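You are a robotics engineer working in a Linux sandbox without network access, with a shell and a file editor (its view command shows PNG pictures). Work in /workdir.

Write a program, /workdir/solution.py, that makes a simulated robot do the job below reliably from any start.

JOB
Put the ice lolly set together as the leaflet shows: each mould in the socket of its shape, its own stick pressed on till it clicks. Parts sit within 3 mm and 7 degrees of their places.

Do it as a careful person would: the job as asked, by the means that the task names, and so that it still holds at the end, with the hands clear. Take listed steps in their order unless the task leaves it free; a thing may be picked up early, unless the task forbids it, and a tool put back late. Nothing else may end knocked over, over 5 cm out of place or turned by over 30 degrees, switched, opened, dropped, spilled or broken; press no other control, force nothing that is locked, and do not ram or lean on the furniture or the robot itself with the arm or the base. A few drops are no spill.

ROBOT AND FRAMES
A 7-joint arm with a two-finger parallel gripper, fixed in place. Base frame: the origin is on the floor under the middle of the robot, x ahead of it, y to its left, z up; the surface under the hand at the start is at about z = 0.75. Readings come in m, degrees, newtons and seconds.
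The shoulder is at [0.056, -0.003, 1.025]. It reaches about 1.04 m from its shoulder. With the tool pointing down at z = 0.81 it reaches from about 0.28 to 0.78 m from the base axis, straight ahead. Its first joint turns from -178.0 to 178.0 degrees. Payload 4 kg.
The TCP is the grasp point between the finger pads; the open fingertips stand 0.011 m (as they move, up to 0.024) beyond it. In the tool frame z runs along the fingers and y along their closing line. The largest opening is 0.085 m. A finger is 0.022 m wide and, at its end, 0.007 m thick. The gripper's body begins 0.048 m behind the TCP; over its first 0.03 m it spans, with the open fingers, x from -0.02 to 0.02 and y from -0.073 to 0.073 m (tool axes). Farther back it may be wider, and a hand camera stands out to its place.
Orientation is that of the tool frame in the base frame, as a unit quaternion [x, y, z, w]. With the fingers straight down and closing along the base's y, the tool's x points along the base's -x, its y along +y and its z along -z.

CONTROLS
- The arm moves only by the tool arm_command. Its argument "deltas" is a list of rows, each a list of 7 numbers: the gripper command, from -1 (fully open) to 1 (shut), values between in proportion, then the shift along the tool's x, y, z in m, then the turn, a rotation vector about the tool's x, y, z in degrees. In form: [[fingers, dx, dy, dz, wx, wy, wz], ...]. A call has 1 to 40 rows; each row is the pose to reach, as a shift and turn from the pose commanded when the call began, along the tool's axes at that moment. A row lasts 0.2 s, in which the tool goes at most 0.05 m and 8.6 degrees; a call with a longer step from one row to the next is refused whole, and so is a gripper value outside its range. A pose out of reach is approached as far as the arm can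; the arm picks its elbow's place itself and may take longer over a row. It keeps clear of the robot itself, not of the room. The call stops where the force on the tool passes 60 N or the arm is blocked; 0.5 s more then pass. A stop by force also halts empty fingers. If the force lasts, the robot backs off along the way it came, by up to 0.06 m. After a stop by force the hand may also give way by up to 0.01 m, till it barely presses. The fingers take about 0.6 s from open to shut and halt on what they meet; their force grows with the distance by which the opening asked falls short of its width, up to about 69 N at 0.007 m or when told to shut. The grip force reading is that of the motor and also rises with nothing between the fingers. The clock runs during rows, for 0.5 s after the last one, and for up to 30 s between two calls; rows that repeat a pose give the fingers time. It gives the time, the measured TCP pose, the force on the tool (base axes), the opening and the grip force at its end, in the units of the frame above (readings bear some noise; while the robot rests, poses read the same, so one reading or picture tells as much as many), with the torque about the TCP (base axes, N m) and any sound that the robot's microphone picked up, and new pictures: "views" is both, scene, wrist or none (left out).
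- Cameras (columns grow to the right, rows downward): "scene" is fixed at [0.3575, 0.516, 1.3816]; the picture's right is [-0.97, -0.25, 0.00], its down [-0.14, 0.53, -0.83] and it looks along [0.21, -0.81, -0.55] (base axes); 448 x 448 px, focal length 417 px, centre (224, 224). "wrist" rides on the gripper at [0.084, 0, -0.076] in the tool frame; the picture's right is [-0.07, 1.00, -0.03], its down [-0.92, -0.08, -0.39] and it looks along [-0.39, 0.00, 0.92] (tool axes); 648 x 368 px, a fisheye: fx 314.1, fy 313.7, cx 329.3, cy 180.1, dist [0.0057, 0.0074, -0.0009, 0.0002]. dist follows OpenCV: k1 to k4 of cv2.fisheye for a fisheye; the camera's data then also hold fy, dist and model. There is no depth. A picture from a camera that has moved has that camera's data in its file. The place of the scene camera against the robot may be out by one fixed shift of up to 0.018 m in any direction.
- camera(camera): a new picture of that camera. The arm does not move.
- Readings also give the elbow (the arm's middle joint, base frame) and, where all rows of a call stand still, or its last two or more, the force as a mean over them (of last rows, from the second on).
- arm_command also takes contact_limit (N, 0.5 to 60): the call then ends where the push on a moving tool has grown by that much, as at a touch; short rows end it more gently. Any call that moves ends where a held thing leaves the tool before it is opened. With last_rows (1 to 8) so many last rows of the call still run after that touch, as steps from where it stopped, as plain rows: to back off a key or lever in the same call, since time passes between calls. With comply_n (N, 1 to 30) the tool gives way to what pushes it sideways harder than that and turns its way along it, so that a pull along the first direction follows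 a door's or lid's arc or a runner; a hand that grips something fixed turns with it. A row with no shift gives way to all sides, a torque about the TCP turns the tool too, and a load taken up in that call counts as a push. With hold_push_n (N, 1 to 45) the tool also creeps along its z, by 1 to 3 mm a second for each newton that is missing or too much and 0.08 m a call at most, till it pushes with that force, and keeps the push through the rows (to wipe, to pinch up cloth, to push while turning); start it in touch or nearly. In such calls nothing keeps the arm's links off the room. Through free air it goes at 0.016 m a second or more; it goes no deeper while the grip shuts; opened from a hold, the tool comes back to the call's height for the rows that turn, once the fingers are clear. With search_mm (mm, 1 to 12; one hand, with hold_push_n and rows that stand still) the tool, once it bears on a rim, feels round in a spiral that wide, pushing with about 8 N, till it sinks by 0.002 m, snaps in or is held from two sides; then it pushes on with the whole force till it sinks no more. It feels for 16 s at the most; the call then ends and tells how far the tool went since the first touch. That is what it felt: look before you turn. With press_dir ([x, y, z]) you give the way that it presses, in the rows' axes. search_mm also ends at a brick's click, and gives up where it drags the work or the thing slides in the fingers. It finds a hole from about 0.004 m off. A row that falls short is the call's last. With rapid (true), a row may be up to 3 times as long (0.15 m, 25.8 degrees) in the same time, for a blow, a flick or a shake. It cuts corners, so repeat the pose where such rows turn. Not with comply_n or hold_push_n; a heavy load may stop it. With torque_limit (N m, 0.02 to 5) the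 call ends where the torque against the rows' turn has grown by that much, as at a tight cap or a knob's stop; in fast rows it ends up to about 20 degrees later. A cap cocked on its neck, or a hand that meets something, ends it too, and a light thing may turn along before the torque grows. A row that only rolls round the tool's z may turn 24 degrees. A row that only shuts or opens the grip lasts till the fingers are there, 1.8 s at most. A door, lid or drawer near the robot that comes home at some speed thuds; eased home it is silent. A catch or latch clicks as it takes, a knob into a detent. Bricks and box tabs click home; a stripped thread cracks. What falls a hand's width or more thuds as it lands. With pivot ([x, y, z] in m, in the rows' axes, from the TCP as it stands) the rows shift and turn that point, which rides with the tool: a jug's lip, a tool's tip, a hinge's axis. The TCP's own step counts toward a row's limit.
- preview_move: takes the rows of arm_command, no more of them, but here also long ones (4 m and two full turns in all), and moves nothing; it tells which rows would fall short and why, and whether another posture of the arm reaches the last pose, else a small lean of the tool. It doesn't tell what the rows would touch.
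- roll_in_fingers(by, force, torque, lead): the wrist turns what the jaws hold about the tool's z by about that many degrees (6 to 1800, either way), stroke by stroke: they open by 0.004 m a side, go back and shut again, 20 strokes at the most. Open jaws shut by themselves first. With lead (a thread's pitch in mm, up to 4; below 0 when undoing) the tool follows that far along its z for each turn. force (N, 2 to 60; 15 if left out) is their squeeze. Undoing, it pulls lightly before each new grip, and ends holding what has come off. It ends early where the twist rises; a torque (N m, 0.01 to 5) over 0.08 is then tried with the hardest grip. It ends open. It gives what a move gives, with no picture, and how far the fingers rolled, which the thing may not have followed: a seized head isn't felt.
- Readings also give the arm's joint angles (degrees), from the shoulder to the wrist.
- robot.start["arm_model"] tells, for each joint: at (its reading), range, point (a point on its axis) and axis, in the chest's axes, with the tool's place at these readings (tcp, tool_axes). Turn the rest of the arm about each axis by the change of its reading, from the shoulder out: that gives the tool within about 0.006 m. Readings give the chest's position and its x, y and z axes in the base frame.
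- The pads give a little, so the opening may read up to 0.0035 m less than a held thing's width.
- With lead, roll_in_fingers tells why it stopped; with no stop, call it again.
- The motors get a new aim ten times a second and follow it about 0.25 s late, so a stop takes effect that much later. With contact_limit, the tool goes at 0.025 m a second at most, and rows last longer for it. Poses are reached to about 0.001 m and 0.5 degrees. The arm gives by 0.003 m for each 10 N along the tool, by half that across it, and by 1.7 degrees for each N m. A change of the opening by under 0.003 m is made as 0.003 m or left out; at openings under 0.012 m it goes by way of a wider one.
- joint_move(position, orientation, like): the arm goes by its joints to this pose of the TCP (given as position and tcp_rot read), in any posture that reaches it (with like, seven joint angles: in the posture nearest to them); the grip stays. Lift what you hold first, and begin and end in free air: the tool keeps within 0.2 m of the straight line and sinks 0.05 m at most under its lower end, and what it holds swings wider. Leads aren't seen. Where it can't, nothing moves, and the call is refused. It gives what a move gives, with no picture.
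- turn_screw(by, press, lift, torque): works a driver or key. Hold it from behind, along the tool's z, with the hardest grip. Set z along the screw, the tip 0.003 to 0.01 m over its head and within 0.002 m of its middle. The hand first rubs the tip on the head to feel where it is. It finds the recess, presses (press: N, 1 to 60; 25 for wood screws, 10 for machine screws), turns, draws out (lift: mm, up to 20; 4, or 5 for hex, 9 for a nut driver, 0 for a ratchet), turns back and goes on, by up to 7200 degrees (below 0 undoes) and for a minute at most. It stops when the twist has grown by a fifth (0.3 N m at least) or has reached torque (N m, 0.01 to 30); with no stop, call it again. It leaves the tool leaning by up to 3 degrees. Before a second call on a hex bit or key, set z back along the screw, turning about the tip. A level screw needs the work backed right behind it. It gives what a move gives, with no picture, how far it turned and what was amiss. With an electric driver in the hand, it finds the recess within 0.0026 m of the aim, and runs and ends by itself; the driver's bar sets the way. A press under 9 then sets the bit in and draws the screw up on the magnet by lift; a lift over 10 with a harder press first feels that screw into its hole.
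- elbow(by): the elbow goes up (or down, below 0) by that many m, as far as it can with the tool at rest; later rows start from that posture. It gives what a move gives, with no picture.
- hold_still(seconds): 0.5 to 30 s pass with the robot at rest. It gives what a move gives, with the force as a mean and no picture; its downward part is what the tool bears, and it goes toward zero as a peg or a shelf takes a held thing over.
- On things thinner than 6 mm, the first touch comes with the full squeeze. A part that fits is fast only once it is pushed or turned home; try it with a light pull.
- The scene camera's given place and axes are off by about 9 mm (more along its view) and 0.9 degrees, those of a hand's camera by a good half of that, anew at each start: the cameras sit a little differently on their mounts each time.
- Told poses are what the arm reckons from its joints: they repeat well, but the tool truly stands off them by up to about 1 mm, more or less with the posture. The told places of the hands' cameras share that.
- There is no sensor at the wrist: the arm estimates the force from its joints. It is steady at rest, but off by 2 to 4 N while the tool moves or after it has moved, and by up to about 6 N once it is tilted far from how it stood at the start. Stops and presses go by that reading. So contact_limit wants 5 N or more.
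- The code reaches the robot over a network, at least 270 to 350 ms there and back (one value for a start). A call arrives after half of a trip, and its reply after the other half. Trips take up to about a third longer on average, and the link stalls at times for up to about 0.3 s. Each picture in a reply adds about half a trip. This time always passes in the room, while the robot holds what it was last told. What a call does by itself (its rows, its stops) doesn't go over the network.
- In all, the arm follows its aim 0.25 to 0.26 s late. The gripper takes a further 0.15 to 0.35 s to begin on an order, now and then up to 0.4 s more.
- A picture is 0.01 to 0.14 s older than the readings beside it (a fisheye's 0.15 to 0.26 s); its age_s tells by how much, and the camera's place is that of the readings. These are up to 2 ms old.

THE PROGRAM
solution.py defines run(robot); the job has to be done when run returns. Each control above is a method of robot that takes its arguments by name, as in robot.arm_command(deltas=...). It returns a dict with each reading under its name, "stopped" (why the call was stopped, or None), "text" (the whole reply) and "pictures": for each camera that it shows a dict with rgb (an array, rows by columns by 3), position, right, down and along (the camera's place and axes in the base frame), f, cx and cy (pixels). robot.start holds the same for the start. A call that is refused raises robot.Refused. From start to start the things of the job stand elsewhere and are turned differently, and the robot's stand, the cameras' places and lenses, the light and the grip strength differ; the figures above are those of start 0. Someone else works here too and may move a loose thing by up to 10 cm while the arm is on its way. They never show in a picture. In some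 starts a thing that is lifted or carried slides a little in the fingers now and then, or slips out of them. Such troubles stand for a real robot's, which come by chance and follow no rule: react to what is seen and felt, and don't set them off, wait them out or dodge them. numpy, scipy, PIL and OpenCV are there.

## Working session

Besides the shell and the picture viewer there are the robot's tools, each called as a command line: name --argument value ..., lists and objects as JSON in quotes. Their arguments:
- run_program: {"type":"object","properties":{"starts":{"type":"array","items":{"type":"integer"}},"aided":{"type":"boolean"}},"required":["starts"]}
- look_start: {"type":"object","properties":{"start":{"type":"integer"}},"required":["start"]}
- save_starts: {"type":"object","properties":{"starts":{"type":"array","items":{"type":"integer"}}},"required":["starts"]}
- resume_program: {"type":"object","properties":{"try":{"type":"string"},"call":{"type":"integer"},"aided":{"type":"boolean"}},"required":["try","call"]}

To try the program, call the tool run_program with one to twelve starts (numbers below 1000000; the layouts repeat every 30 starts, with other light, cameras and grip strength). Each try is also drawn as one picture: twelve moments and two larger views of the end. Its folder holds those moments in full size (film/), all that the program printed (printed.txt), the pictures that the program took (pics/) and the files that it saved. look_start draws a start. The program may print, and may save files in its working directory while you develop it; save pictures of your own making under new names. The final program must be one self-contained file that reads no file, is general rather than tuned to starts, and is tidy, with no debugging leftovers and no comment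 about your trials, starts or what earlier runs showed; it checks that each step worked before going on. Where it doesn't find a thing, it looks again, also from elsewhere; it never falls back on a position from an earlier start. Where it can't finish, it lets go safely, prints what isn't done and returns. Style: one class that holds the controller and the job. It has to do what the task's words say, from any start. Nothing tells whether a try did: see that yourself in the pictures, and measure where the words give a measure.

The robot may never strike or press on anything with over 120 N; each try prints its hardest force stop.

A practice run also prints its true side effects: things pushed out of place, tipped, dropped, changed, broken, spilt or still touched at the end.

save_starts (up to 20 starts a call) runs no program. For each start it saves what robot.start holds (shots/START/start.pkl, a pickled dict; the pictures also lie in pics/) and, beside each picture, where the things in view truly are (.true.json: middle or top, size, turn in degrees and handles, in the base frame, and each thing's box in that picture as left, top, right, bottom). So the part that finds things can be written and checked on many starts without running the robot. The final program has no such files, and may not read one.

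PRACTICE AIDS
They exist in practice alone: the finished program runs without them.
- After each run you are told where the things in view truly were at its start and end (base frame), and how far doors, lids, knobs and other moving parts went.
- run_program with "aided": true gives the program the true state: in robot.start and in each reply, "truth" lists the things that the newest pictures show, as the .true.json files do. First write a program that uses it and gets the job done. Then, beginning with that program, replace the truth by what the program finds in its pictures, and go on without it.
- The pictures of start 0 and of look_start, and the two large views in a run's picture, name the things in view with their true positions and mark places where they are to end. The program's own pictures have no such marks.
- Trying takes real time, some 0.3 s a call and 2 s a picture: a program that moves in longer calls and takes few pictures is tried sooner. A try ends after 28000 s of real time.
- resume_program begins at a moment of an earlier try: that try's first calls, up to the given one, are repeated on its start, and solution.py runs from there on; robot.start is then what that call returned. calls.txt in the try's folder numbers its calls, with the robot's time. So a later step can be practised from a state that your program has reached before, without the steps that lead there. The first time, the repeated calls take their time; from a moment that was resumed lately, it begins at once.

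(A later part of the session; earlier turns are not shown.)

run_program --starts '[3,22,28,17,4,8,10,12]' --aided true

```text
start 3: the program ran to its end; ended at 1535 s after 685 calls; force stops 0; side effects: none; picture: runs/030_start3/film.png
truly, at the start (base frame, m): lolly stand middle [0.519, 0.002, 0.762], turned 115.0 degrees; round lolly mould middle [0.623, -0.238, 0.806], turned 128.0 degrees; square lolly mould middle [0.704, -0.296, 0.806], turned -52.0 degrees; flat lolly mould middle [0.538, -0.346, 0.806], turned 174.0 degrees; hexagon lolly mould middle [0.53, -0.251, 0.806], turned -120.0 degrees; triangle lolly mould middle [0.627, -0.333, 0.806], turned -26.0 degrees; round lolly stick middle [0.47, 0.216, 0.811], turned 64.0 degrees; square lolly stick middle [0.455, 0.333, 0.816], turned -27.0 degrees; flat lolly stick middle [0.556, 0.33, 0.816], turned -60.0 degrees; hexagon lolly stick middle [0.621, 0.274, 0.811], turned 1.0 degrees; triangle lolly stick middle [0.559, 0.234, 0.816], turned -120.0 degrees; stick board middle [0.534, 0.258, 0.78], turned -100.0 degrees; kitchen scale middle [0.379, 0.573, 0.755], turned -124.0 degrees; kitchen scale tare button middle [0.277, 0.575, 0.765], slid to -0.0 (shut 0.0, open 0.002); spray bottle middle [0.629, 0.599, 0.881], turned 109.0 degrees; clear hopper middle [0.372, -0.05, 0.793], turned -147.0 degrees
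truly, at the end (base frame, m): lolly stand middle [0.52, 0.001, 0.762], turned 115.0 degrees; round lolly mould middle [0.56, -0.018, 0.791], turned 7.0 degrees; square lolly mould middle [0.521, -0.065, 0.791], turned -66.0 degrees; flat lolly mould middle [0.496, -0.01, 0.791], turned 114.0 degrees; hexagon lolly mould middle [0.47, 0.044, 0.791], turned -7.0 degrees; triangle lolly mould middle [0.535, 0.046, 0.791], turned -4.0 degrees; round lolly stick middle [0.56, -0.018, 0.827], turned 146.0 degrees; square lolly stick middle [0.521, -0.065, 0.827], turned 25.0 degrees; flat lolly stick middle [0.496, -0.01, 0.827], turned -66.0 degrees; hexagon lolly stick middle [0.47, 0.044, 0.827], turned 110.0 degrees; triangle lolly stick middle [0.535, 0.045, 0.827], turned -5.0 degrees; porridge oats box middle [0.602, -0.589, 0.858], turned -31.0 degrees
truly, parts that move: kitchen scale tare button slides from 0 (shut) to 2 (open) mm: -0 at the start, -0 to -0 on the way, -0 at the end
At the flat mould: it is not between the fingers.
At the round mould: it is not between the fingers.
At the hexagon stick: it is not between the fingers.
At the round stick: it is not between the fingers.
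The set is put together.

start 22: the program ran to its end; ended at 1722 s after 791 calls; force stops 0; side effects: none; picture: runs/030_start22/film.png
truly, at the start (base frame, m): lolly stand middle [0.599, -0.1, 0.76], turned 171.0 degrees; round lolly mould middle [0.609, 0.212, 0.809], turned -157.0 degrees; square lolly mould middle [0.687, 0.131, 0.809], turned 23.0 degrees; flat lolly mould middle [0.492, 0.11, 0.809], turned -23.0 degrees; hexagon lolly mould middle [0.503, 0.216, 0.809], turned -66.0 degrees; triangle lolly mould middle [0.594, 0.106, 0.809], turned -37.0 degrees; round lolly stick middle [0.551, -0.428, 0.82], turned -110.0 degrees; square lolly stick middle [0.572, -0.323, 0.82], turned -135.0 degrees; flat lolly stick middle [0.67, -0.347, 0.82], turned -70.0 degrees; hexagon lolly stick middle [0.742, -0.41, 0.82], turned -37.0 degrees; triangle lolly stick middle [0.654, -0.454, 0.82], turned -130.0 degrees; mould board middle [0.578, 0.189, 0.758], turned -87.0 degrees; kitchen roll middle [0.334, -0.248, 0.857], turned -95.0 degrees
truly, at the end (base frame, m): lolly stand middle [0.6, -0.099, 0.76], turned 171.0 degrees; round lolly mould middle [0.644, -0.074, 0.792], turned -175.0 degrees; square lolly mould middle [0.662, -0.141, 0.792], turned -9.0 degrees; flat lolly mould middle [0.595, -0.129, 0.792], turned 170.0 degrees; hexagon lolly mould middle [0.529, -0.119, 0.792], turned -130.0 degrees; triangle lolly mould middle [0.57, -0.058, 0.792], turned -70.0 degrees; round lolly stick middle [0.644, -0.074, 0.833], turned -133.0 degrees; square lolly stick middle [0.662, -0.141, 0.833], turned -10.0 degrees; flat lolly stick middle [0.596, -0.129, 0.833], turned -10.0 degrees; hexagon lolly stick middle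 [0.529, -0.119, 0.833], turned -68.0 degrees; triangle lolly stick middle [0.569, -0.058, 0.833], turned -70.0 degrees; kitchen roll middle [0.334, -0.248, 0.857], turned -95.0 degrees
truly, parts that move: kitchen scale tare button slides from 0 (shut) to 2 (open) mm: -0 at the start, -0 to -0 on the way, -0 at the end
At the flat mould: it is not between the fingers.
At the round mould: it is not between the fingers.
At the square stick: it is not between the fingers.
At the triangle stick: it is not between the fingers.
The set is put together.

start 28: the program ran to its end; ended at 1548 s after 724 calls; force stops 0; side effects: none; picture: runs/030_start28/film.png
truly, at the start (base frame, m): lolly stand middle [0.697, -0.191, 0.763], turned -167.0 degrees; round lolly mould middle [0.652, -0.514, 0.81], turned -136.0 degrees; square lolly mould middle [0.481, -0.424, 0.81], turned 116.0 degrees; flat lolly mould middle [0.667, -0.414, 0.81], turned -20.0 degrees; hexagon lolly mould middle [0.552, -0.505, 0.81], turned -46.0 degrees; triangle lolly mould middle [0.571, -0.405, 0.81], turned 140.0 degrees; round lolly stick middle [0.706, 0.192, 0.82], turned 98.0 degrees; square lolly stick middle [0.735, 0.095, 0.82], turned 73.0 degrees; flat lolly stick middle [0.641, 0.072, 0.82], turned 138.0 degrees; hexagon lolly stick middle [0.549, 0.079, 0.82], turned 113.0 degrees; triangle lolly stick middle [0.607, 0.168, 0.82], turned 78.0 degrees; spray bottle middle [0.376, -0.182, 0.881], turned 97.0 degrees
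truly, at the end (base frame, m): lolly stand middle [0.697, -0.191, 0.763], turned -167.0 degrees; round lolly mould middle [0.726, -0.153, 0.793], turned -77.0 degrees; square lolly mould middle [0.766, -0.205, 0.793], turned 103.0 degrees; flat lolly mould middle [0.703, -0.219, 0.793], turned 13.0 degrees; hexagon lolly mould middle [0.641, -0.234, 0.793], turned -48.0 degrees; triangle lolly mould middle [0.655, -0.166, 0.793], turned -47.0 degrees; round lolly stick middle [0.726, -0.153, 0.832], turned 102.0 degrees; square lolly stick middle [0.766, -0.205, 0.832], turned 13.0 degrees; flat lolly stick middle [0.703, -0.219, 0.832], turned -169.0 degrees; hexagon lolly stick middle [0.641, -0.234, 0.832], turned 133.0 degrees; triangle lolly stick middle [0.654, -0.167, 0.832], turned -167.0 degrees; spray bottle middle [0.376, -0.182, 0.881], turned 97.0 degrees; mould board middle [0.582, -0.484, 0.761], turned 90.0 degrees
truly, parts that move: kitchen scale tare button slides from 0 (shut) to 2 (open) mm: -0 at the start, -0 to -0 on the way, -0 at the end
At the flat mould: it is not between the fingers.
At the square mould: it is not between the fingers.
At the triangle mould: it is not between the fingers.
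At the triangle stick: it is not between the fingers.
At the round stick: it is not between the fingers.
The set is put together.

start 17: the program ran to its end; ended at 864 s after 389 calls; force stops 0; side effects: none; picture: runs/030_start17/film.png
truly, at the start (base frame, m): lolly stand middle [0.666, -0.074, 0.768], turned -89.0 degrees; round lolly mould middle [0.721, -0.405, 0.815], turned 40.0 degrees; square lolly mould middle [0.556, -0.297, 0.815], turned -55.0 degrees; flat lolly mould middle [0.746, -0.305, 0.815], turned -22.0 degrees; hexagon lolly mould middle [0.62, -0.386, 0.815], turned -174.0 degrees; triangle lolly mould middle [0.649, -0.286, 0.815], turned 135.0 degrees; round lolly stick middle [0.673, 0.259, 0.825], turned -167.0 degrees; square lolly stick middle [0.721, 0.167, 0.826], turned 75.0 degrees; flat lolly stick middle [0.627, 0.14, 0.826], turned 140.0 degrees; hexagon lolly stick middle [0.533, 0.144, 0.826], turned 115.0 degrees; triangle lolly stick middle [0.589, 0.237, 0.826], turned 80.0 degrees; kitchen roll middle [0.375, -0.252, 0.865], turned -164.0 degrees; mould board middle [0.653, -0.368, 0.766], turned 85.0 degrees
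truly, at the end (base frame, m): lolly stand middle [0.67, -0.062, 0.768], turned -92.0 degrees; round lolly mould middle [0.721, -0.405, 0.815], turned 40.0 degrees; square lolly mould middle [0.702, 0.003, 0.799], turned -2.0 degrees; flat lolly mould middle [0.699, -0.063, 0.799], turned -93.0 degrees; hexagon lolly mould middle [0.697, -0.129, 0.799], turned -152.0 degrees; triangle lolly mould middle [0.607, -0.203, 0.762], turned 89.0 degrees; round lolly stick middle [0.673, 0.259, 0.825], turned -167.0 degrees; square lolly stick middle [0.721, 0.167, 0.826], turned 75.0 degrees; flat lolly stick middle [0.627, 0.14, 0.826], turned 140.0 degrees; hexagon lolly stick middle [0.533, 0.144, 0.826], turned 115.0 degrees; triangle lolly stick middle [0.589, 0.237, 0.826], turned 80.0 degrees; kitchen roll middle [0.375, -0.252, 0.865], turned -164.0 degrees; mould board middle [0.653, -0.368, 0.766], turned 85.0 degrees
truly, parts that move: kitchen scale tare button slides from 0 (shut) to 2 (open) mm: -0 at the start, -0 to -0 on the way, -0 at the end
At the triangle mould: it is not between the fingers.
At the triangle mould: the fingers met something.
At the triangle mould: it is no longer where it was.
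At the triangle mould: the fingers met something.
At the triangle mould: the fingers met something.
At the triangle mould: the fingers met something.
At the triangle mould: the fingers met something.
Not in place: the triangle mould, the round mould, the hexagon stick, the flat stick, the square stick, the triangle stick, the round stick.

start 4: the program ran to its end; ended at 1358 s after 616 calls; force stops 0; side effects: none; picture: runs/030_start4/film.png
truly, at the start (base frame, m): lolly stand middle [0.573, 0.096, 0.774], turned 164.0 degrees; round lolly mould middle [0.618, 0.407, 0.819], turned 149.0 degrees; square lolly mould middle [0.686, 0.331, 0.819], turned 121.0 degrees; flat lolly mould middle [0.508, 0.319, 0.819], turned 161.0 degrees; hexagon lolly mould middle [0.522, 0.416, 0.819], turned 2.0 degrees; triangle lolly mould middle [0.601, 0.312, 0.819], turned -39.0 degrees; round lolly stick middle [0.64, -0.228, 0.829], turned 168.0 degrees; square lolly stick middle [0.607, -0.144, 0.829], turned -94.0 degrees; flat lolly stick middle [0.689, -0.101, 0.829], turned -29.0 degrees; hexagon lolly stick middle [0.777, -0.088, 0.829], turned -54.0 degrees; triangle lolly stick middle [0.742, -0.184, 0.829], turned -89.0 degrees; stick board middle [0.708, -0.177, 0.793], turned -69.0 degrees
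truly, at the end (base frame, m): lolly stand middle [0.573, 0.096, 0.774], turned 164.0 degrees; round lolly mould middle [0.614, 0.113, 0.804], turned 74.0 degrees; square lolly mould middle [0.624, 0.052, 0.804], turned 73.0 degrees; flat lolly mould middle [0.565, 0.069, 0.804], turned 163.0 degrees; hexagon lolly mould middle [0.505, 0.086, 0.804], turned -16.0 degrees; triangle lolly mould middle [0.547, 0.137, 0.804], turned 43.0 degrees; round lolly stick middle [0.614, 0.113, 0.841], turned -27.0 degrees; square lolly stick middle [0.624, 0.052, 0.841], turned -17.0 degrees; flat lolly stick middle [0.565, 0.069, 0.841], turned 164.0 degrees; hexagon lolly stick middle [0.505, 0.086, 0.841], turned -76.0 degrees; triangle lolly stick middle [0.548, 0.136, 0.841], turned -77.0 degrees; porridge oats box middle [0.726, -0.48, 0.87], turned -39.0 degrees
At the triangle mould: it is not between the fingers.
At the round mould: it is not between the fingers.
At the flat stick: it is not between the fingers.
At the square stick: it is not between the fingers.
The set is put together.

start 8: the program ran to its end; ended at 2576 s after 1130 calls; force stops 0; side effects: none; picture: runs/030_start8/film.png
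truly, at the start (base frame, m): lolly stand middle [0.648, 0.047, 0.77], turned -158.0 degrees; round lolly mould middle [0.638, 0.325, 0.82], turned -122.0 degrees; square lolly mould middle [0.728, 0.256, 0.82], turned -127.0 degrees; flat lolly mould middle [0.537, 0.207, 0.82], turned 171.0 degrees; hexagon lolly mould middle [0.532, 0.314, 0.82], turned 157.0 degrees; triangle lolly mould middle [0.639, 0.217, 0.82], turned -29.0 degrees; round lolly stick middle [0.658, -0.286, 0.831], turned -61.0 degrees; square lolly stick middle [0.593, -0.2, 0.831], turned -86.0 degrees; flat lolly stick middle [0.692, -0.132, 0.83], turned -87.0 degrees; hexagon lolly stick middle [0.771, -0.114, 0.831], turned -46.0 degrees; triangle lolly stick middle [0.747, -0.225, 0.831], turned -81.0 degrees; mould board middle [0.611, 0.298, 0.768], turned -79.0 degrees; kitchen scale middle [0.377, 0.634, 0.761], turned -120.0 degrees
truly, at the end (base frame, m): lolly stand middle [0.649, 0.046, 0.77], turned -158.0 degrees; round lolly mould middle [0.672, 0.09, 0.803], turned 142.0 degrees; square lolly mould middle [0.723, 0.043, 0.803], turned -157.0 degrees; flat lolly mould middle [0.66, 0.018, 0.803], turned -157.0 degrees; hexagon lolly mould middle [0.598, -0.008, 0.803], turned 21.0 degrees; triangle lolly mould middle [0.599, 0.064, 0.803], turned 82.0 degrees; round lolly stick middle [0.672, 0.09, 0.844], turned 40.0 degrees; square lolly stick middle [0.723, 0.043, 0.844], turned -69.0 degrees; flat lolly stick middle [0.661, 0.018, 0.843], turned -157.0 degrees; hexagon lolly stick middle [0.598, -0.008, 0.844], turned -38.0 degrees; triangle lolly stick middle [0.6, 0.064, 0.844], turned -40.0 degrees
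truly, parts that move: kitchen scale tare button slides from 0 (shut) to 2 (open) mm: -0 at the start, -0 to -0 on the way, -0 at the end
At the hexagon mould: it is not between the fingers.
At the triangle mould: it is not between the fingers.
At the triangle stick: it is not between the fingers.
At the triangle stick: it is no longer where it was.
At the triangle stick: it is no longer where it was.
At the triangle stick: it is no longer where it was.
At the round stick: it is not between the fingers.
At the round stick: it does not go in.
At the round stick: the fingers met something.
At the round stick: it is no longer where it was.
The set is put together.

start 10: the program ran to its end; ended at 1545 s after 699 calls; force stops 0; side effects: none; picture: runs/030_start10/film.png
truly, at the start (base frame, m): lolly stand middle [0.599, -0.122, 0.77], turned -170.0 degrees; round lolly mould middle [0.571, 0.212, 0.814], turned 150.0 degrees; square lolly mould middle [0.708, 0.087, 0.814], turned -87.0 degrees; flat lolly mould middle [0.533, 0.123, 0.814], turned 145.0 degrees; hexagon lolly mould middle [0.662, 0.179, 0.814], turned -107.0 degrees; triangle lolly mould middle [0.62, 0.091, 0.814], turned -48.0 degrees; round lolly stick middle [0.486, -0.359, 0.824], turned 139.0 degrees; square lolly stick middle [0.484, -0.271, 0.825], turned -130.0 degrees; flat lolly stick middle [0.575, -0.285, 0.825], turned -65.0 degrees; hexagon lolly stick middle [0.654, -0.325, 0.825], turned -90.0 degrees; triangle lolly stick middle [0.57, -0.383, 0.825], turned -125.0 degrees; mould board middle [0.629, 0.168, 0.768], turned -105.0 degrees
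truly, at the end (base frame, m): lolly stand middle [0.599, -0.122, 0.77], turned -170.0 degrees; round lolly mould middle [0.629, -0.088, 0.799], turned 158.0 degrees; square lolly mould middle [0.665, -0.139, 0.799], turned -80.0 degrees; flat lolly mould middle [0.603, -0.149, 0.799], turned 11.0 degrees; hexagon lolly mould middle [0.543, -0.159, 0.799], turned -110.0 degrees; triangle lolly mould middle [0.56, -0.096, 0.799], turned -50.0 degrees; round lolly stick middle [0.629, -0.088, 0.836], turned 165.0 degrees; square lolly stick middle [0.665, -0.139, 0.836], turned 9.0 degrees; flat lolly stick middle [0.603, -0.149, 0.836], turned 9.0 degrees; hexagon lolly stick middle [0.543, -0.159, 0.836], turned -106.0 degrees; triangle lolly stick middle [0.56, -0.096, 0.836], turned -50.0 degrees; spray bottle middle [0.41, -0.651, 0.888], turned 109.0 degrees
truly, parts that move: kitchen scale tare button slides from 0 (shut) to 2 (open) mm: -0 at the start, -0 to -0 on the way, -0 at the end
At the flat mould: it is not between the fingers.
At the flat mould: it is not between the fingers.
At the round mould: it is not between the fingers.
At the hexagon stick: it is not between the fingers.
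At the square stick: it is not between the fingers.
The set is put together.

start 12: the program ran to its end; ended at 2327 s after 996 calls; force stops 0; side effects: none; picture: runs/030_start12/film.png
truly, at the start (base frame, m): lolly stand middle [0.511, -0.097, 0.771], turned -53.0 degrees; round lolly mould middle [0.631, 0.195, 0.821], turned -26.0 degrees; square lolly mould middle [0.66, 0.085, 0.821], turned 94.0 degrees; flat lolly mould middle [0.477, 0.164, 0.821], turned -51.0 degrees; hexagon lolly mould middle [0.54, 0.253, 0.821], turned -36.0 degrees; triangle lolly mould middle [0.565, 0.109, 0.821], turned -73.0 degrees; round lolly stick middle [0.467, -0.422, 0.832], turned -140.0 degrees; square lolly stick middle [0.46, -0.329, 0.833], turned -125.0 degrees; flat lolly stick middle [0.563, -0.337, 0.833], turned -60.0 degrees; hexagon lolly stick middle [0.654, -0.375, 0.833], turned -85.0 degrees; triangle lolly stick middle [0.565, -0.447, 0.833], turned -120.0 degrees; kitchen roll middle [0.234, -0.341, 0.868], turned 35.0 degrees; stick board middle [0.537, -0.42, 0.792], turned -100.0 degrees
truly, at the end (base frame, m): lolly stand middle [0.511, -0.096, 0.771], turned -53.0 degrees; round lolly mould middle [0.463, -0.085, 0.804], turned 43.0 degrees; square lolly mould middle [0.495, -0.022, 0.804], turned 38.0 degrees; flat lolly mould middle [0.537, -0.078, 0.804], turned -54.0 degrees; hexagon lolly mould middle [0.578, -0.132, 0.804], turned -53.0 degrees; triangle lolly mould middle [0.508, -0.148, 0.804], turned -53.0 degrees; round lolly stick middle [0.467, -0.422, 0.832], turned -140.0 degrees; square lolly stick middle [0.702, -0.138, 0.805], turned -9.0 degrees; flat lolly stick middle [0.537, -0.078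, 0.846], turned -55.0 degrees; hexagon lolly stick middle [0.578, -0.132, 0.846], turned -54.0 degrees; triangle lolly stick middle [0.565, -0.447, 0.833], turned -120.0 degrees; lolly leaflet middle [0.863, -0.143, 0.886], turned -95.0 degrees
truly, parts that move: kitchen scale tare button slides from 0 (shut) to 2 (open) mm: -0 at the start, -0 to -0 on the way, -0 at the end
At the hexagon mould: it is not between the fingers.
At the square mould: it is not between the fingers.
At the round mould: it is not between the fingers.
At the flat stick: it is not between the fingers.
At the flat stick: it is not between the fingers.
At the flat stick: it is no longer where it was.
At the flat stick: it is no longer where it was.
At the square stick: it is not between the fingers.
At the square stick: it is not in sight.
At the square stick: it is no longer where it was.
At the square stick: it is not between the fingers.
At the square stick: it is not between the fingers.
At the square stick: it is not between the fingers.
At the square stick: it is not between the fingers.
Not in place: the square stick, the triangle stick, the round stick.
```

```bash
cd /workdir && cat build.sh && ls && wc -l src/*.py && ls runs | tail -15
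```

```text
#!/bin/bash
cd /workdir; cat src/[a-f]_*.py > solution.py
[ "$1" = dev ] && cat dev_hooks.py >> solution.py
[ "$1" = dev ] && echo "DROPS=(${2:-0},${3:-0})" >> solution.py
python3 -m py_compile solution.py && wc -l solution.py
__pycache__
aimerr.py
brief.sh
build.sh
case.py
case2.py
colours.py
dev_hooks.py
dimfit.py
dimfit2.py
e1.py
ed.py
exp_head.py
explore_lib.py
leaf.py
look1.py
odd.sh
pics
pics.py
replay.py
resume.py
runs
short.py
shots
showlog.py
slides.py
solution.py
src
src_021
src_027
start0
survey_dev.py
t_board.py
t_cmp.py
t_drag.py
t_grip.py
t_held.py
t_held2.py
t_lying.py
t_pale.py
t_spot.py
t_st.py
t_tall.py
t_vis.py
tab.py
tr.py
tru.py
v
  219 src/a_model.py
  459 src/b_vision.py
   63 src/c_plan.py
  189 src/d_ctrl.py
  164 src/e_look.py
  321 src/f_job.py
 1415 total
029_start2
029_start20
029_start22
029_start25
029_start28
029_start3
029_start7
030_start10
030_start12
030_start17
030_start22
030_start28
030_start3
030_start4
030_start8
```

```bash
cd /workdir && cat src/f_job.py
```

```text
    # ------------------------------------------------------------ planning

    def crowding(self, tool, opening, obstacles, ground):
        """A cost for how near the hand comes to other things, and to the ground under the part."""
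        boxes = hand_boxes(opening)
        room, lowest = gaps(tool, boxes, obstacles), bottoms(tool, boxes)
        fingers = min(room[:6].min(), lowest[:6].min() - ground)
        body = min(room[6:].min(), lowest[6:].min() - self.table - BOARD_HEIGHT)
        return 12 * (over(fingers, 6, 1) + over(body, 25, 5))

    def reaching(self, tool):
        return self.strain(tool) + self.strain(frame(UP * 110) @ tool) / 2

    def effort(self, tool, opening, obstacles):
        cost = self.reaching(tool)
        return cost + self.crowding(tool, opening, obstacles, self.table) if cost < np.inf else cost

    def choose_place(self, places, later_costs=repeat(0)):
        """The best for the hand of the poses that the held part may be put in, with its cost."""
        part = self.held
        obstacles = thinned(self.obstacles(part), 4)
        options = [(place, later + self.effort(place @ inv(part.in_hand), part.grip.width + 9, obstacles))
                   for place, later in zip(places, later_costs)]
        return min(options, key=lambda option: option[1], default=(None, np.inf))

    def seats(self, part):
        return turned([seat_of(part, self.stand)], SHAPES[part.shape].folds)

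    def exposure(self, place):
        """A cost for leaving a part far from the stand or near the robot, where the table ends."""
        return norm((place - self.stand.pose)[:2, 3]) / 70 + 6 * over(place[0, 3] - self.shoulder[0], 420, 300)

    def standing_places(self, part):
        """Where a mould that is held by its top can wait upright, and the cost of each place."""
        spots = self.spots if part.kind == "mould" and part.grip.by_top else []
        places = turned([frame(spot + UP * LENGTH["mould"] * part.scale) for spot in spots], 18)
        return places, map(self.exposure, places)

    def lying_places(self, part):
        """Where a part can wait lying, and what it costs to take it by its top from there."""
        lying = frame(turn=(LYING_TILT[part.kind], 0, 0)) @ frame(UP * MIDDLE[part.kind])
        by_top = spin(-90) @ frame(-UP * 14, (0, 135, 0)) @ frame(-UP * 20)
        heights = np.array([-np.vstack(solids_of(part, pose))[:, 2].min() for pose in turned([lying], 12)])
        obstacles = thinned(self.obstacles(part), 4)
        options = [(sum(self.effort(frame(UP * 18) @ place @ lying @ by_top @ frame(-UP * back), 62, obstacles)
                        for back in (0, 10, 60)) + self.exposure(place), place @ lying)
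                   for place in turned(map(frame, self.spots), 12)]
        places, costs = [], []
        for cost, place in sorted(options, key=lambda option: option[0])[:100]:
            for height, rolled in zip(heights, turned([place], 12)):
                places.append(frame(UP * height) @ rolled)
                costs.append(min(cost, 50 + cost / 50) + (height - heights.min()) / 2)
        return places, costs

    def choose_grip(self, part, patience):
        """The grip that suits best both where the part is and where it has to go, and its cost here."""
        around, others = thinned(self.obstacles(None), 4), thinned(self.obstacles(part), 4)
        ground = surface_of(part)[:, 2].min()
        options = [(grip.cost + self.reaching(part.pose @ grip.pose), grip)
                   for grip in grips(part) if (part.pose @ grip.pose)[2, 2] < -0.3]
        best, least = (None, np.inf), np.inf
        for cost, grip in sorted(options, key=lambda option: option[0]):
            tool, later = part.pose @ grip.pose, 0 if grip.by_top else grip.detour / patience
            if cost + later < least:
                cost += 30 * sum(apart(tool, earlier) < 14 for earlier in self.tried)
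            for back in (0, 60):
                if cost + later < least and cost < 150:
                    cost += 2 * self.crowding(tool @ frame(-UP * back), grip.width + 15, around, ground)
            if cost + later < least and cost < 150:
                if grip.by_top:
                    later = min(grip.detour / patience,
                                *(self.effort(seat @ grip.pose, grip.width + 9, others) for seat in self.seats(part)))
                if cost + later < least:
                    best, least = (grip, cost), cost + later
        return best

    def choose_drag(self, part):
        """The way to slide a fallen part into the open, and the tool's pose with the shut fingers on it."""
        points, others, middle = surface_of(part), thinned(self.obstacles(part), 4), middle_of(part)
        in_the_way = cKDTree(others[abs(others[:, 2] - points[:, 2].min() - 47) < 40, :2])

        def cost_of(way):
            room = in_the_way.query((points + np.linspace(0.1, 1, 10)[:, None, None] * way)[..., :2])[0]
            reach = norm((middle + way - self.shoulder) * LEVEL)
            return (100 * (room < 6).mean(1).max() + 20 * over(room[-1], 45, 10) / len(points)
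                    + ((reach - 540) / 70) ** 2 + norm(way) / 100)

        def effort_of(tool):
            astray = norm(carry(tool, UP * finger_reach(0)) - touch)
            return 5 * astray + sum(self.effort(frame(way * share) @ tool, 0, others) for share in (0, 0.5, 1))

        def outcome(way):
            return cost_of(way) + min(self.choose_grip(altered(part, pose=frame(way) @ part.pose), 1)[1], 80) / 2

        ways = [way for length in (30, 55, 80, 110, 150) for way in sorted(circle(length, 0), key=cost_of)[:3]]
        way = min(ways, key=outcome)
        touch = middle + UP * (middle[2] - points[:, 2].min()) - unit(way) * 5
        outward = unit((middle - self.shoulder) * LEVEL)
        pointings = [unit(outward * lean + np.cross(UP, outward) * aside - UP)
                     for lean, aside in product((0, 0.3, 0.6, 0.9, 1.3), (0, -0.4, 0.4))]
        tool = min((self.tool_pose(touch - pointing * finger_reach(0), pointing, roll)
                    for pointing, roll in product(pointings, (0, -45, 45, -90, 90, -135, 135))), key=effort_of)
        if effort_of(tool) > 120:
            raise RuntimeError("the hand can't get at it")
        return way, tool

    # ------------------------------------------------------------ the job

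    def drag(self, part):
        """Slides a fallen part under the fingertips to where there is more room to grip it."""
        self.opening = 30
        self.dragged.append(middle_of(part))
        self.travel(frame(UP * 70) @ self.choose_drag(part)[1])
        if not self.measure(part, [self.look()]):
            raise RuntimeError("it is no longer where it was")
        way, tool = self.choose_drag(part)
        self.opening = 0
        self.move(frame(UP * 70) @ tool, frame(UP * 30) @ tool)
        self.shift(-UP * 38, 1.5, contact_limit=6)
        self.shift(-UP * 2)
        self.shift(way, 4, contact_limit=15)
        self.shift(UP * 50, 12)
        part.pose = frame((self.aim - tool)[:3, 3] * LEVEL) @ part.pose

    def approach(self, part, patience):
        """Brings the open hand up to the part, choosing anew while it lies otherwise than thought; gives the grip."""
        views = []
        for _ in range(4):
            grip, expected = self.choose_grip(part, patience)[0], part.pose
            if not grip:
                raise RuntimeError("the hand can't get at it")
            self.opening = grip.width + 15
            for go, back in ((self.travel, 95), (self.move, 42)):
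                go(part.pose @ grip.pose @ frame(-UP * back))
                views.append(self.look())
                if not self.measure(part, views[-3:]):
                    raise RuntimeError("it is no longer where it was")
                if apart(expected, part.pose) > (12 if has_fallen(part) else 18):
                    break
            else:
                return grip
        raise RuntimeError("the pictures of it don't agree")

    def pick(self, part, patience):
        grip = self.approach(part, patience)
        self.move(part.pose @ grip.pose @ frame(-UP * 34))
        self.tried.append(part.pose @ grip.pose)
        if not self.shift((part.pose @ grip.pose - self.aim)[:3, 3], 4, contact_limit=8):
            if apart(self.aim, part.pose @ grip.pose) > 7:
                raise RuntimeError("the fingers met something")
            self.shift(UP * 2)
        self.set_fingers(grip.width - SQUEEZE[part.kind])
        part.origin, part.in_hand = part.pose, inv(self.tool()) @ part.pose
        part.grip, part.bare, part.firm = grip, np.inf, tilt_of(part.pose) < 4
        self.held = part
        self.pushed.discard(part.key)
        self.check_hold()

    def line_up(self, part):
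        """Brings the held part over its seat, with an eye on both; gives the seat."""
        def over_seat(height):
            return frame(UP * height) @ seat_of(part, self.stand) @ turn @ inv(part.in_hand)

        for surveyed in (False, True):
            seat, cost = self.choose_place(self.seats(part))
            if cost > 100:
                raise RuntimeError("the hand can't get at its seat")
            turn, obstacles, before = inv(seat_of(part, self.stand)) @ seat, self.obstacles(part), self.stand.pose
            aside = min((over_seat(120) @ frame((0, side, 0)) for side in (-70, 70)),
                        key=lambda pose: self.strain(pose) + over(gaps(pose, self.boxes(), obstacles), 60, 30))
            views = []
            for go, pose in ((self.travel, aside), (self.move, over_seat(120))):
                go(pose)
                views.append(self.look())
                if seen := self.measure_stand(self.stand, views):
                    break
            if seen or surveyed:
                self.move(over_seat(120), over_seat(80))
                seen = self.measure_stand(self.stand, [self.look(), *views])
            if surveyed or part.shape in seen or len(seen) >= (2 if apart(before, self.stand.pose) < 3 else 3):
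                break
            self.take_stock()
            if self.due() != part.key:
                raise RuntimeError("an earlier part has left its seat")
        self.move(over_seat(62))
        self.shift((over_seat(ENTRY[part.kind] * part.scale + 3) - self.aim)[:3, 3], 5, contact_limit=7)
        return seat_of(part, self.stand) @ turn

    def push_home(self, part, seat):
        """Lowers the part by feel, and presses a stick on till it clicks; tells whether it went home."""
        ahead = unit(self.aim[:3, 0] * LEVEL)  # along the camera's view, where it judges least well
        for along, aside, twist in HOPS:
            goal = frame(ahead * along + np.cross(UP, ahead) * aside) @ seat @ spin(twist) @ inv(part.in_hand)
            self.shift(UP * (4 + GIVE * abs(self.push())))
            self.move(frame(UP * (self.aim - goal)[2, 3]) @ goal)
            for force in PRESSES[part.kind]:
                self.shift((goal - self.aim)[:3, 3] - UP * (4 + GIVE * force), 1.5, contact_limit=force)
                if part.kind == "mould" and (part.pose - seat)[2, 3] < 17:
                    self.pushed.add(part.key)
                if part.key in self.pushed:
                    return True
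        return False

    def let_go(self):
        """Eases off, opens the fingers a little and draws them back, making sure that the part stays."""
        part, self.held = self.held, None
        self.shift((self.tool() - self.aim)[:3, 3], 4)
        self.shift(UP * np.clip(self.push() / 6, 0.1, 8), 2)
        for opening in (4, 9, 13):
            self.set_fingers(part.grip.width + opening)
            self.shift(-UP * 4, 1.5, contact_limit=7)
            self.set_fingers(part.grip.width + opening + 5)
            back = self.aim[:3, 2] * -20
            self.shift(back, 10)
            view, clinging = self.look(), self.tool() @ part.in_hand
            pose, fit = max((fit_part(part, guess, [view], [1, 1, 1, 1, 1, 2], (8, 5, 3, 2), [])
                             for guess in (part.pose, clinging)), key=lambda found: found[1])
            if fit < 0.5 or apart(pose, part.pose) < apart(pose, clinging) + 4:
                break
            self.shift(-back, 2, contact_limit=7)
        self.shift(self.aim[:3, 2] * -45, 15)

    def set_down(self):
        """Sets the held part down for the time being: upright if it can be, at worst where it was."""
        part = self.held
        place, cost = self.choose_place(*self.standing_places(part))
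        if cost > 48:
            place, cost = self.choose_place(*self.lying_places(part))
            if cost > 100 or tilt_of(part.origin) < 20:
                place = part.origin
        upright = tilt_of(place) < 20
        self.travel(frame(UP * 75) @ place @ inv(part.in_hand))
        self.look()
        self.move(frame(UP * 60) @ place @ inv(part.in_hand))
        if self.shift(-UP * 30, 5, contact_limit=7):
            self.shift(-UP * (40 if upright else 29), 1.2, contact_limit=7)
        part.bare = BARE[part.kind] if upright else np.inf
        self.let_go()

    def take(self, part):
        """Lifts the part in a grip that serves to seat it; a fallen one may be set down in between."""
        for patience in (1, 0.6, 0.4, 0.25):
            missed = any(norm(earlier[:3, 3] - middle_of(part)) < 60 for earlier in self.tried)
            stuck = any(norm(earlier - middle_of(part)) < 20 for earlier in self.dragged)
            if has_fallen(part) and self.choose_grip(part, patience)[1] > (150 if stuck else 30 if missed else 50):
                self.drag(part)
                if self.choose_grip(part, patience)[1] > 50 / patience ** 2:
                    continue
            self.pick(part, patience)
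            self.shift((part.pose[:3, 2] if tilt_of(part.pose) < 45 else UP) * 58, 12)
            if part.grip.by_top and self.choose_place(self.seats(part))[1] <= part.grip.detour / patience:
                return
            self.set_down()
        raise RuntimeError("it has not been got by its top")

    def place(self, key):
        if key not in self.parts:
            raise RuntimeError("it is not in sight")
        part = self.parts[key]
        if abs(self.state["joint angles"][2]) > 40:
            self.rise()
        self.take(part)
        for _ in range(2):
            if self.push_home(part, self.line_up(part)):
                break
            part.firm = False
            self.shift(UP * 70, 12)
        else:
            raise RuntimeError("it does not go in")
        part.bare = SEATED_BARE[part.kind]
        self.done.add(key)
        self.tried, self.dragged = [], []
        self.let_go()
        self.check_seat(part)

    def check_seat(self, part):
        """Makes sure that the part has stayed in its seat; in doubt, everything is looked over."""
        views = [self.look()]
        if part.shape not in self.measure_stand(self.stand, views):
            if part.kind == "mould" and self.measure(part, views) and not is_home(part, self.stand):
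                self.done.remove((part.kind, part.shape))
            self.take_stock()

    def back_off(self):
        """Sets down what the hand holds, and takes the hand out of the way."""
        with suppress(RuntimeError, self.robot.Refused):
            if self.held:
                self.set_down()
        with suppress(RuntimeError, self.robot.Refused):
            if not self.held:
                self.set_fingers(self.state["gripper_width"] * 1000 + 12)
            self.shift(self.aim[:3, 2] * -30, 10)
            self.rise()

    def due(self):
        return next((key for key in ORDER if key not in self.done), None)

    def work(self):
        """Places the parts in their order, and looks everything over after any trouble and at the end."""
        tries, sure = Counter(), False
        while tries[key := self.due()] < ATTEMPTS:
            tries[key] += 1
            try:
                if not (sure and key):
                    self.take_stock()
                if not self.due():
                    break
                if key == self.due():
                    self.place(key)
                sure = True
            except (RuntimeError, ValueError, self.robot.Refused) as trouble:
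                print(f"At the {key[1]} {key[0]}: {trouble}." if key else f"At the last look: {trouble}.")
                self.back_off()
                sure = False
        self.back_off()
        missing = [f"the {shape} {kind}" for kind, shape in ORDER if (kind, shape) not in self.done]
        print("Not in place: " + ", ".join(missing) + "." if missing else "The set is put together.")


def run(robot):
    LollyJob(robot).work()
```

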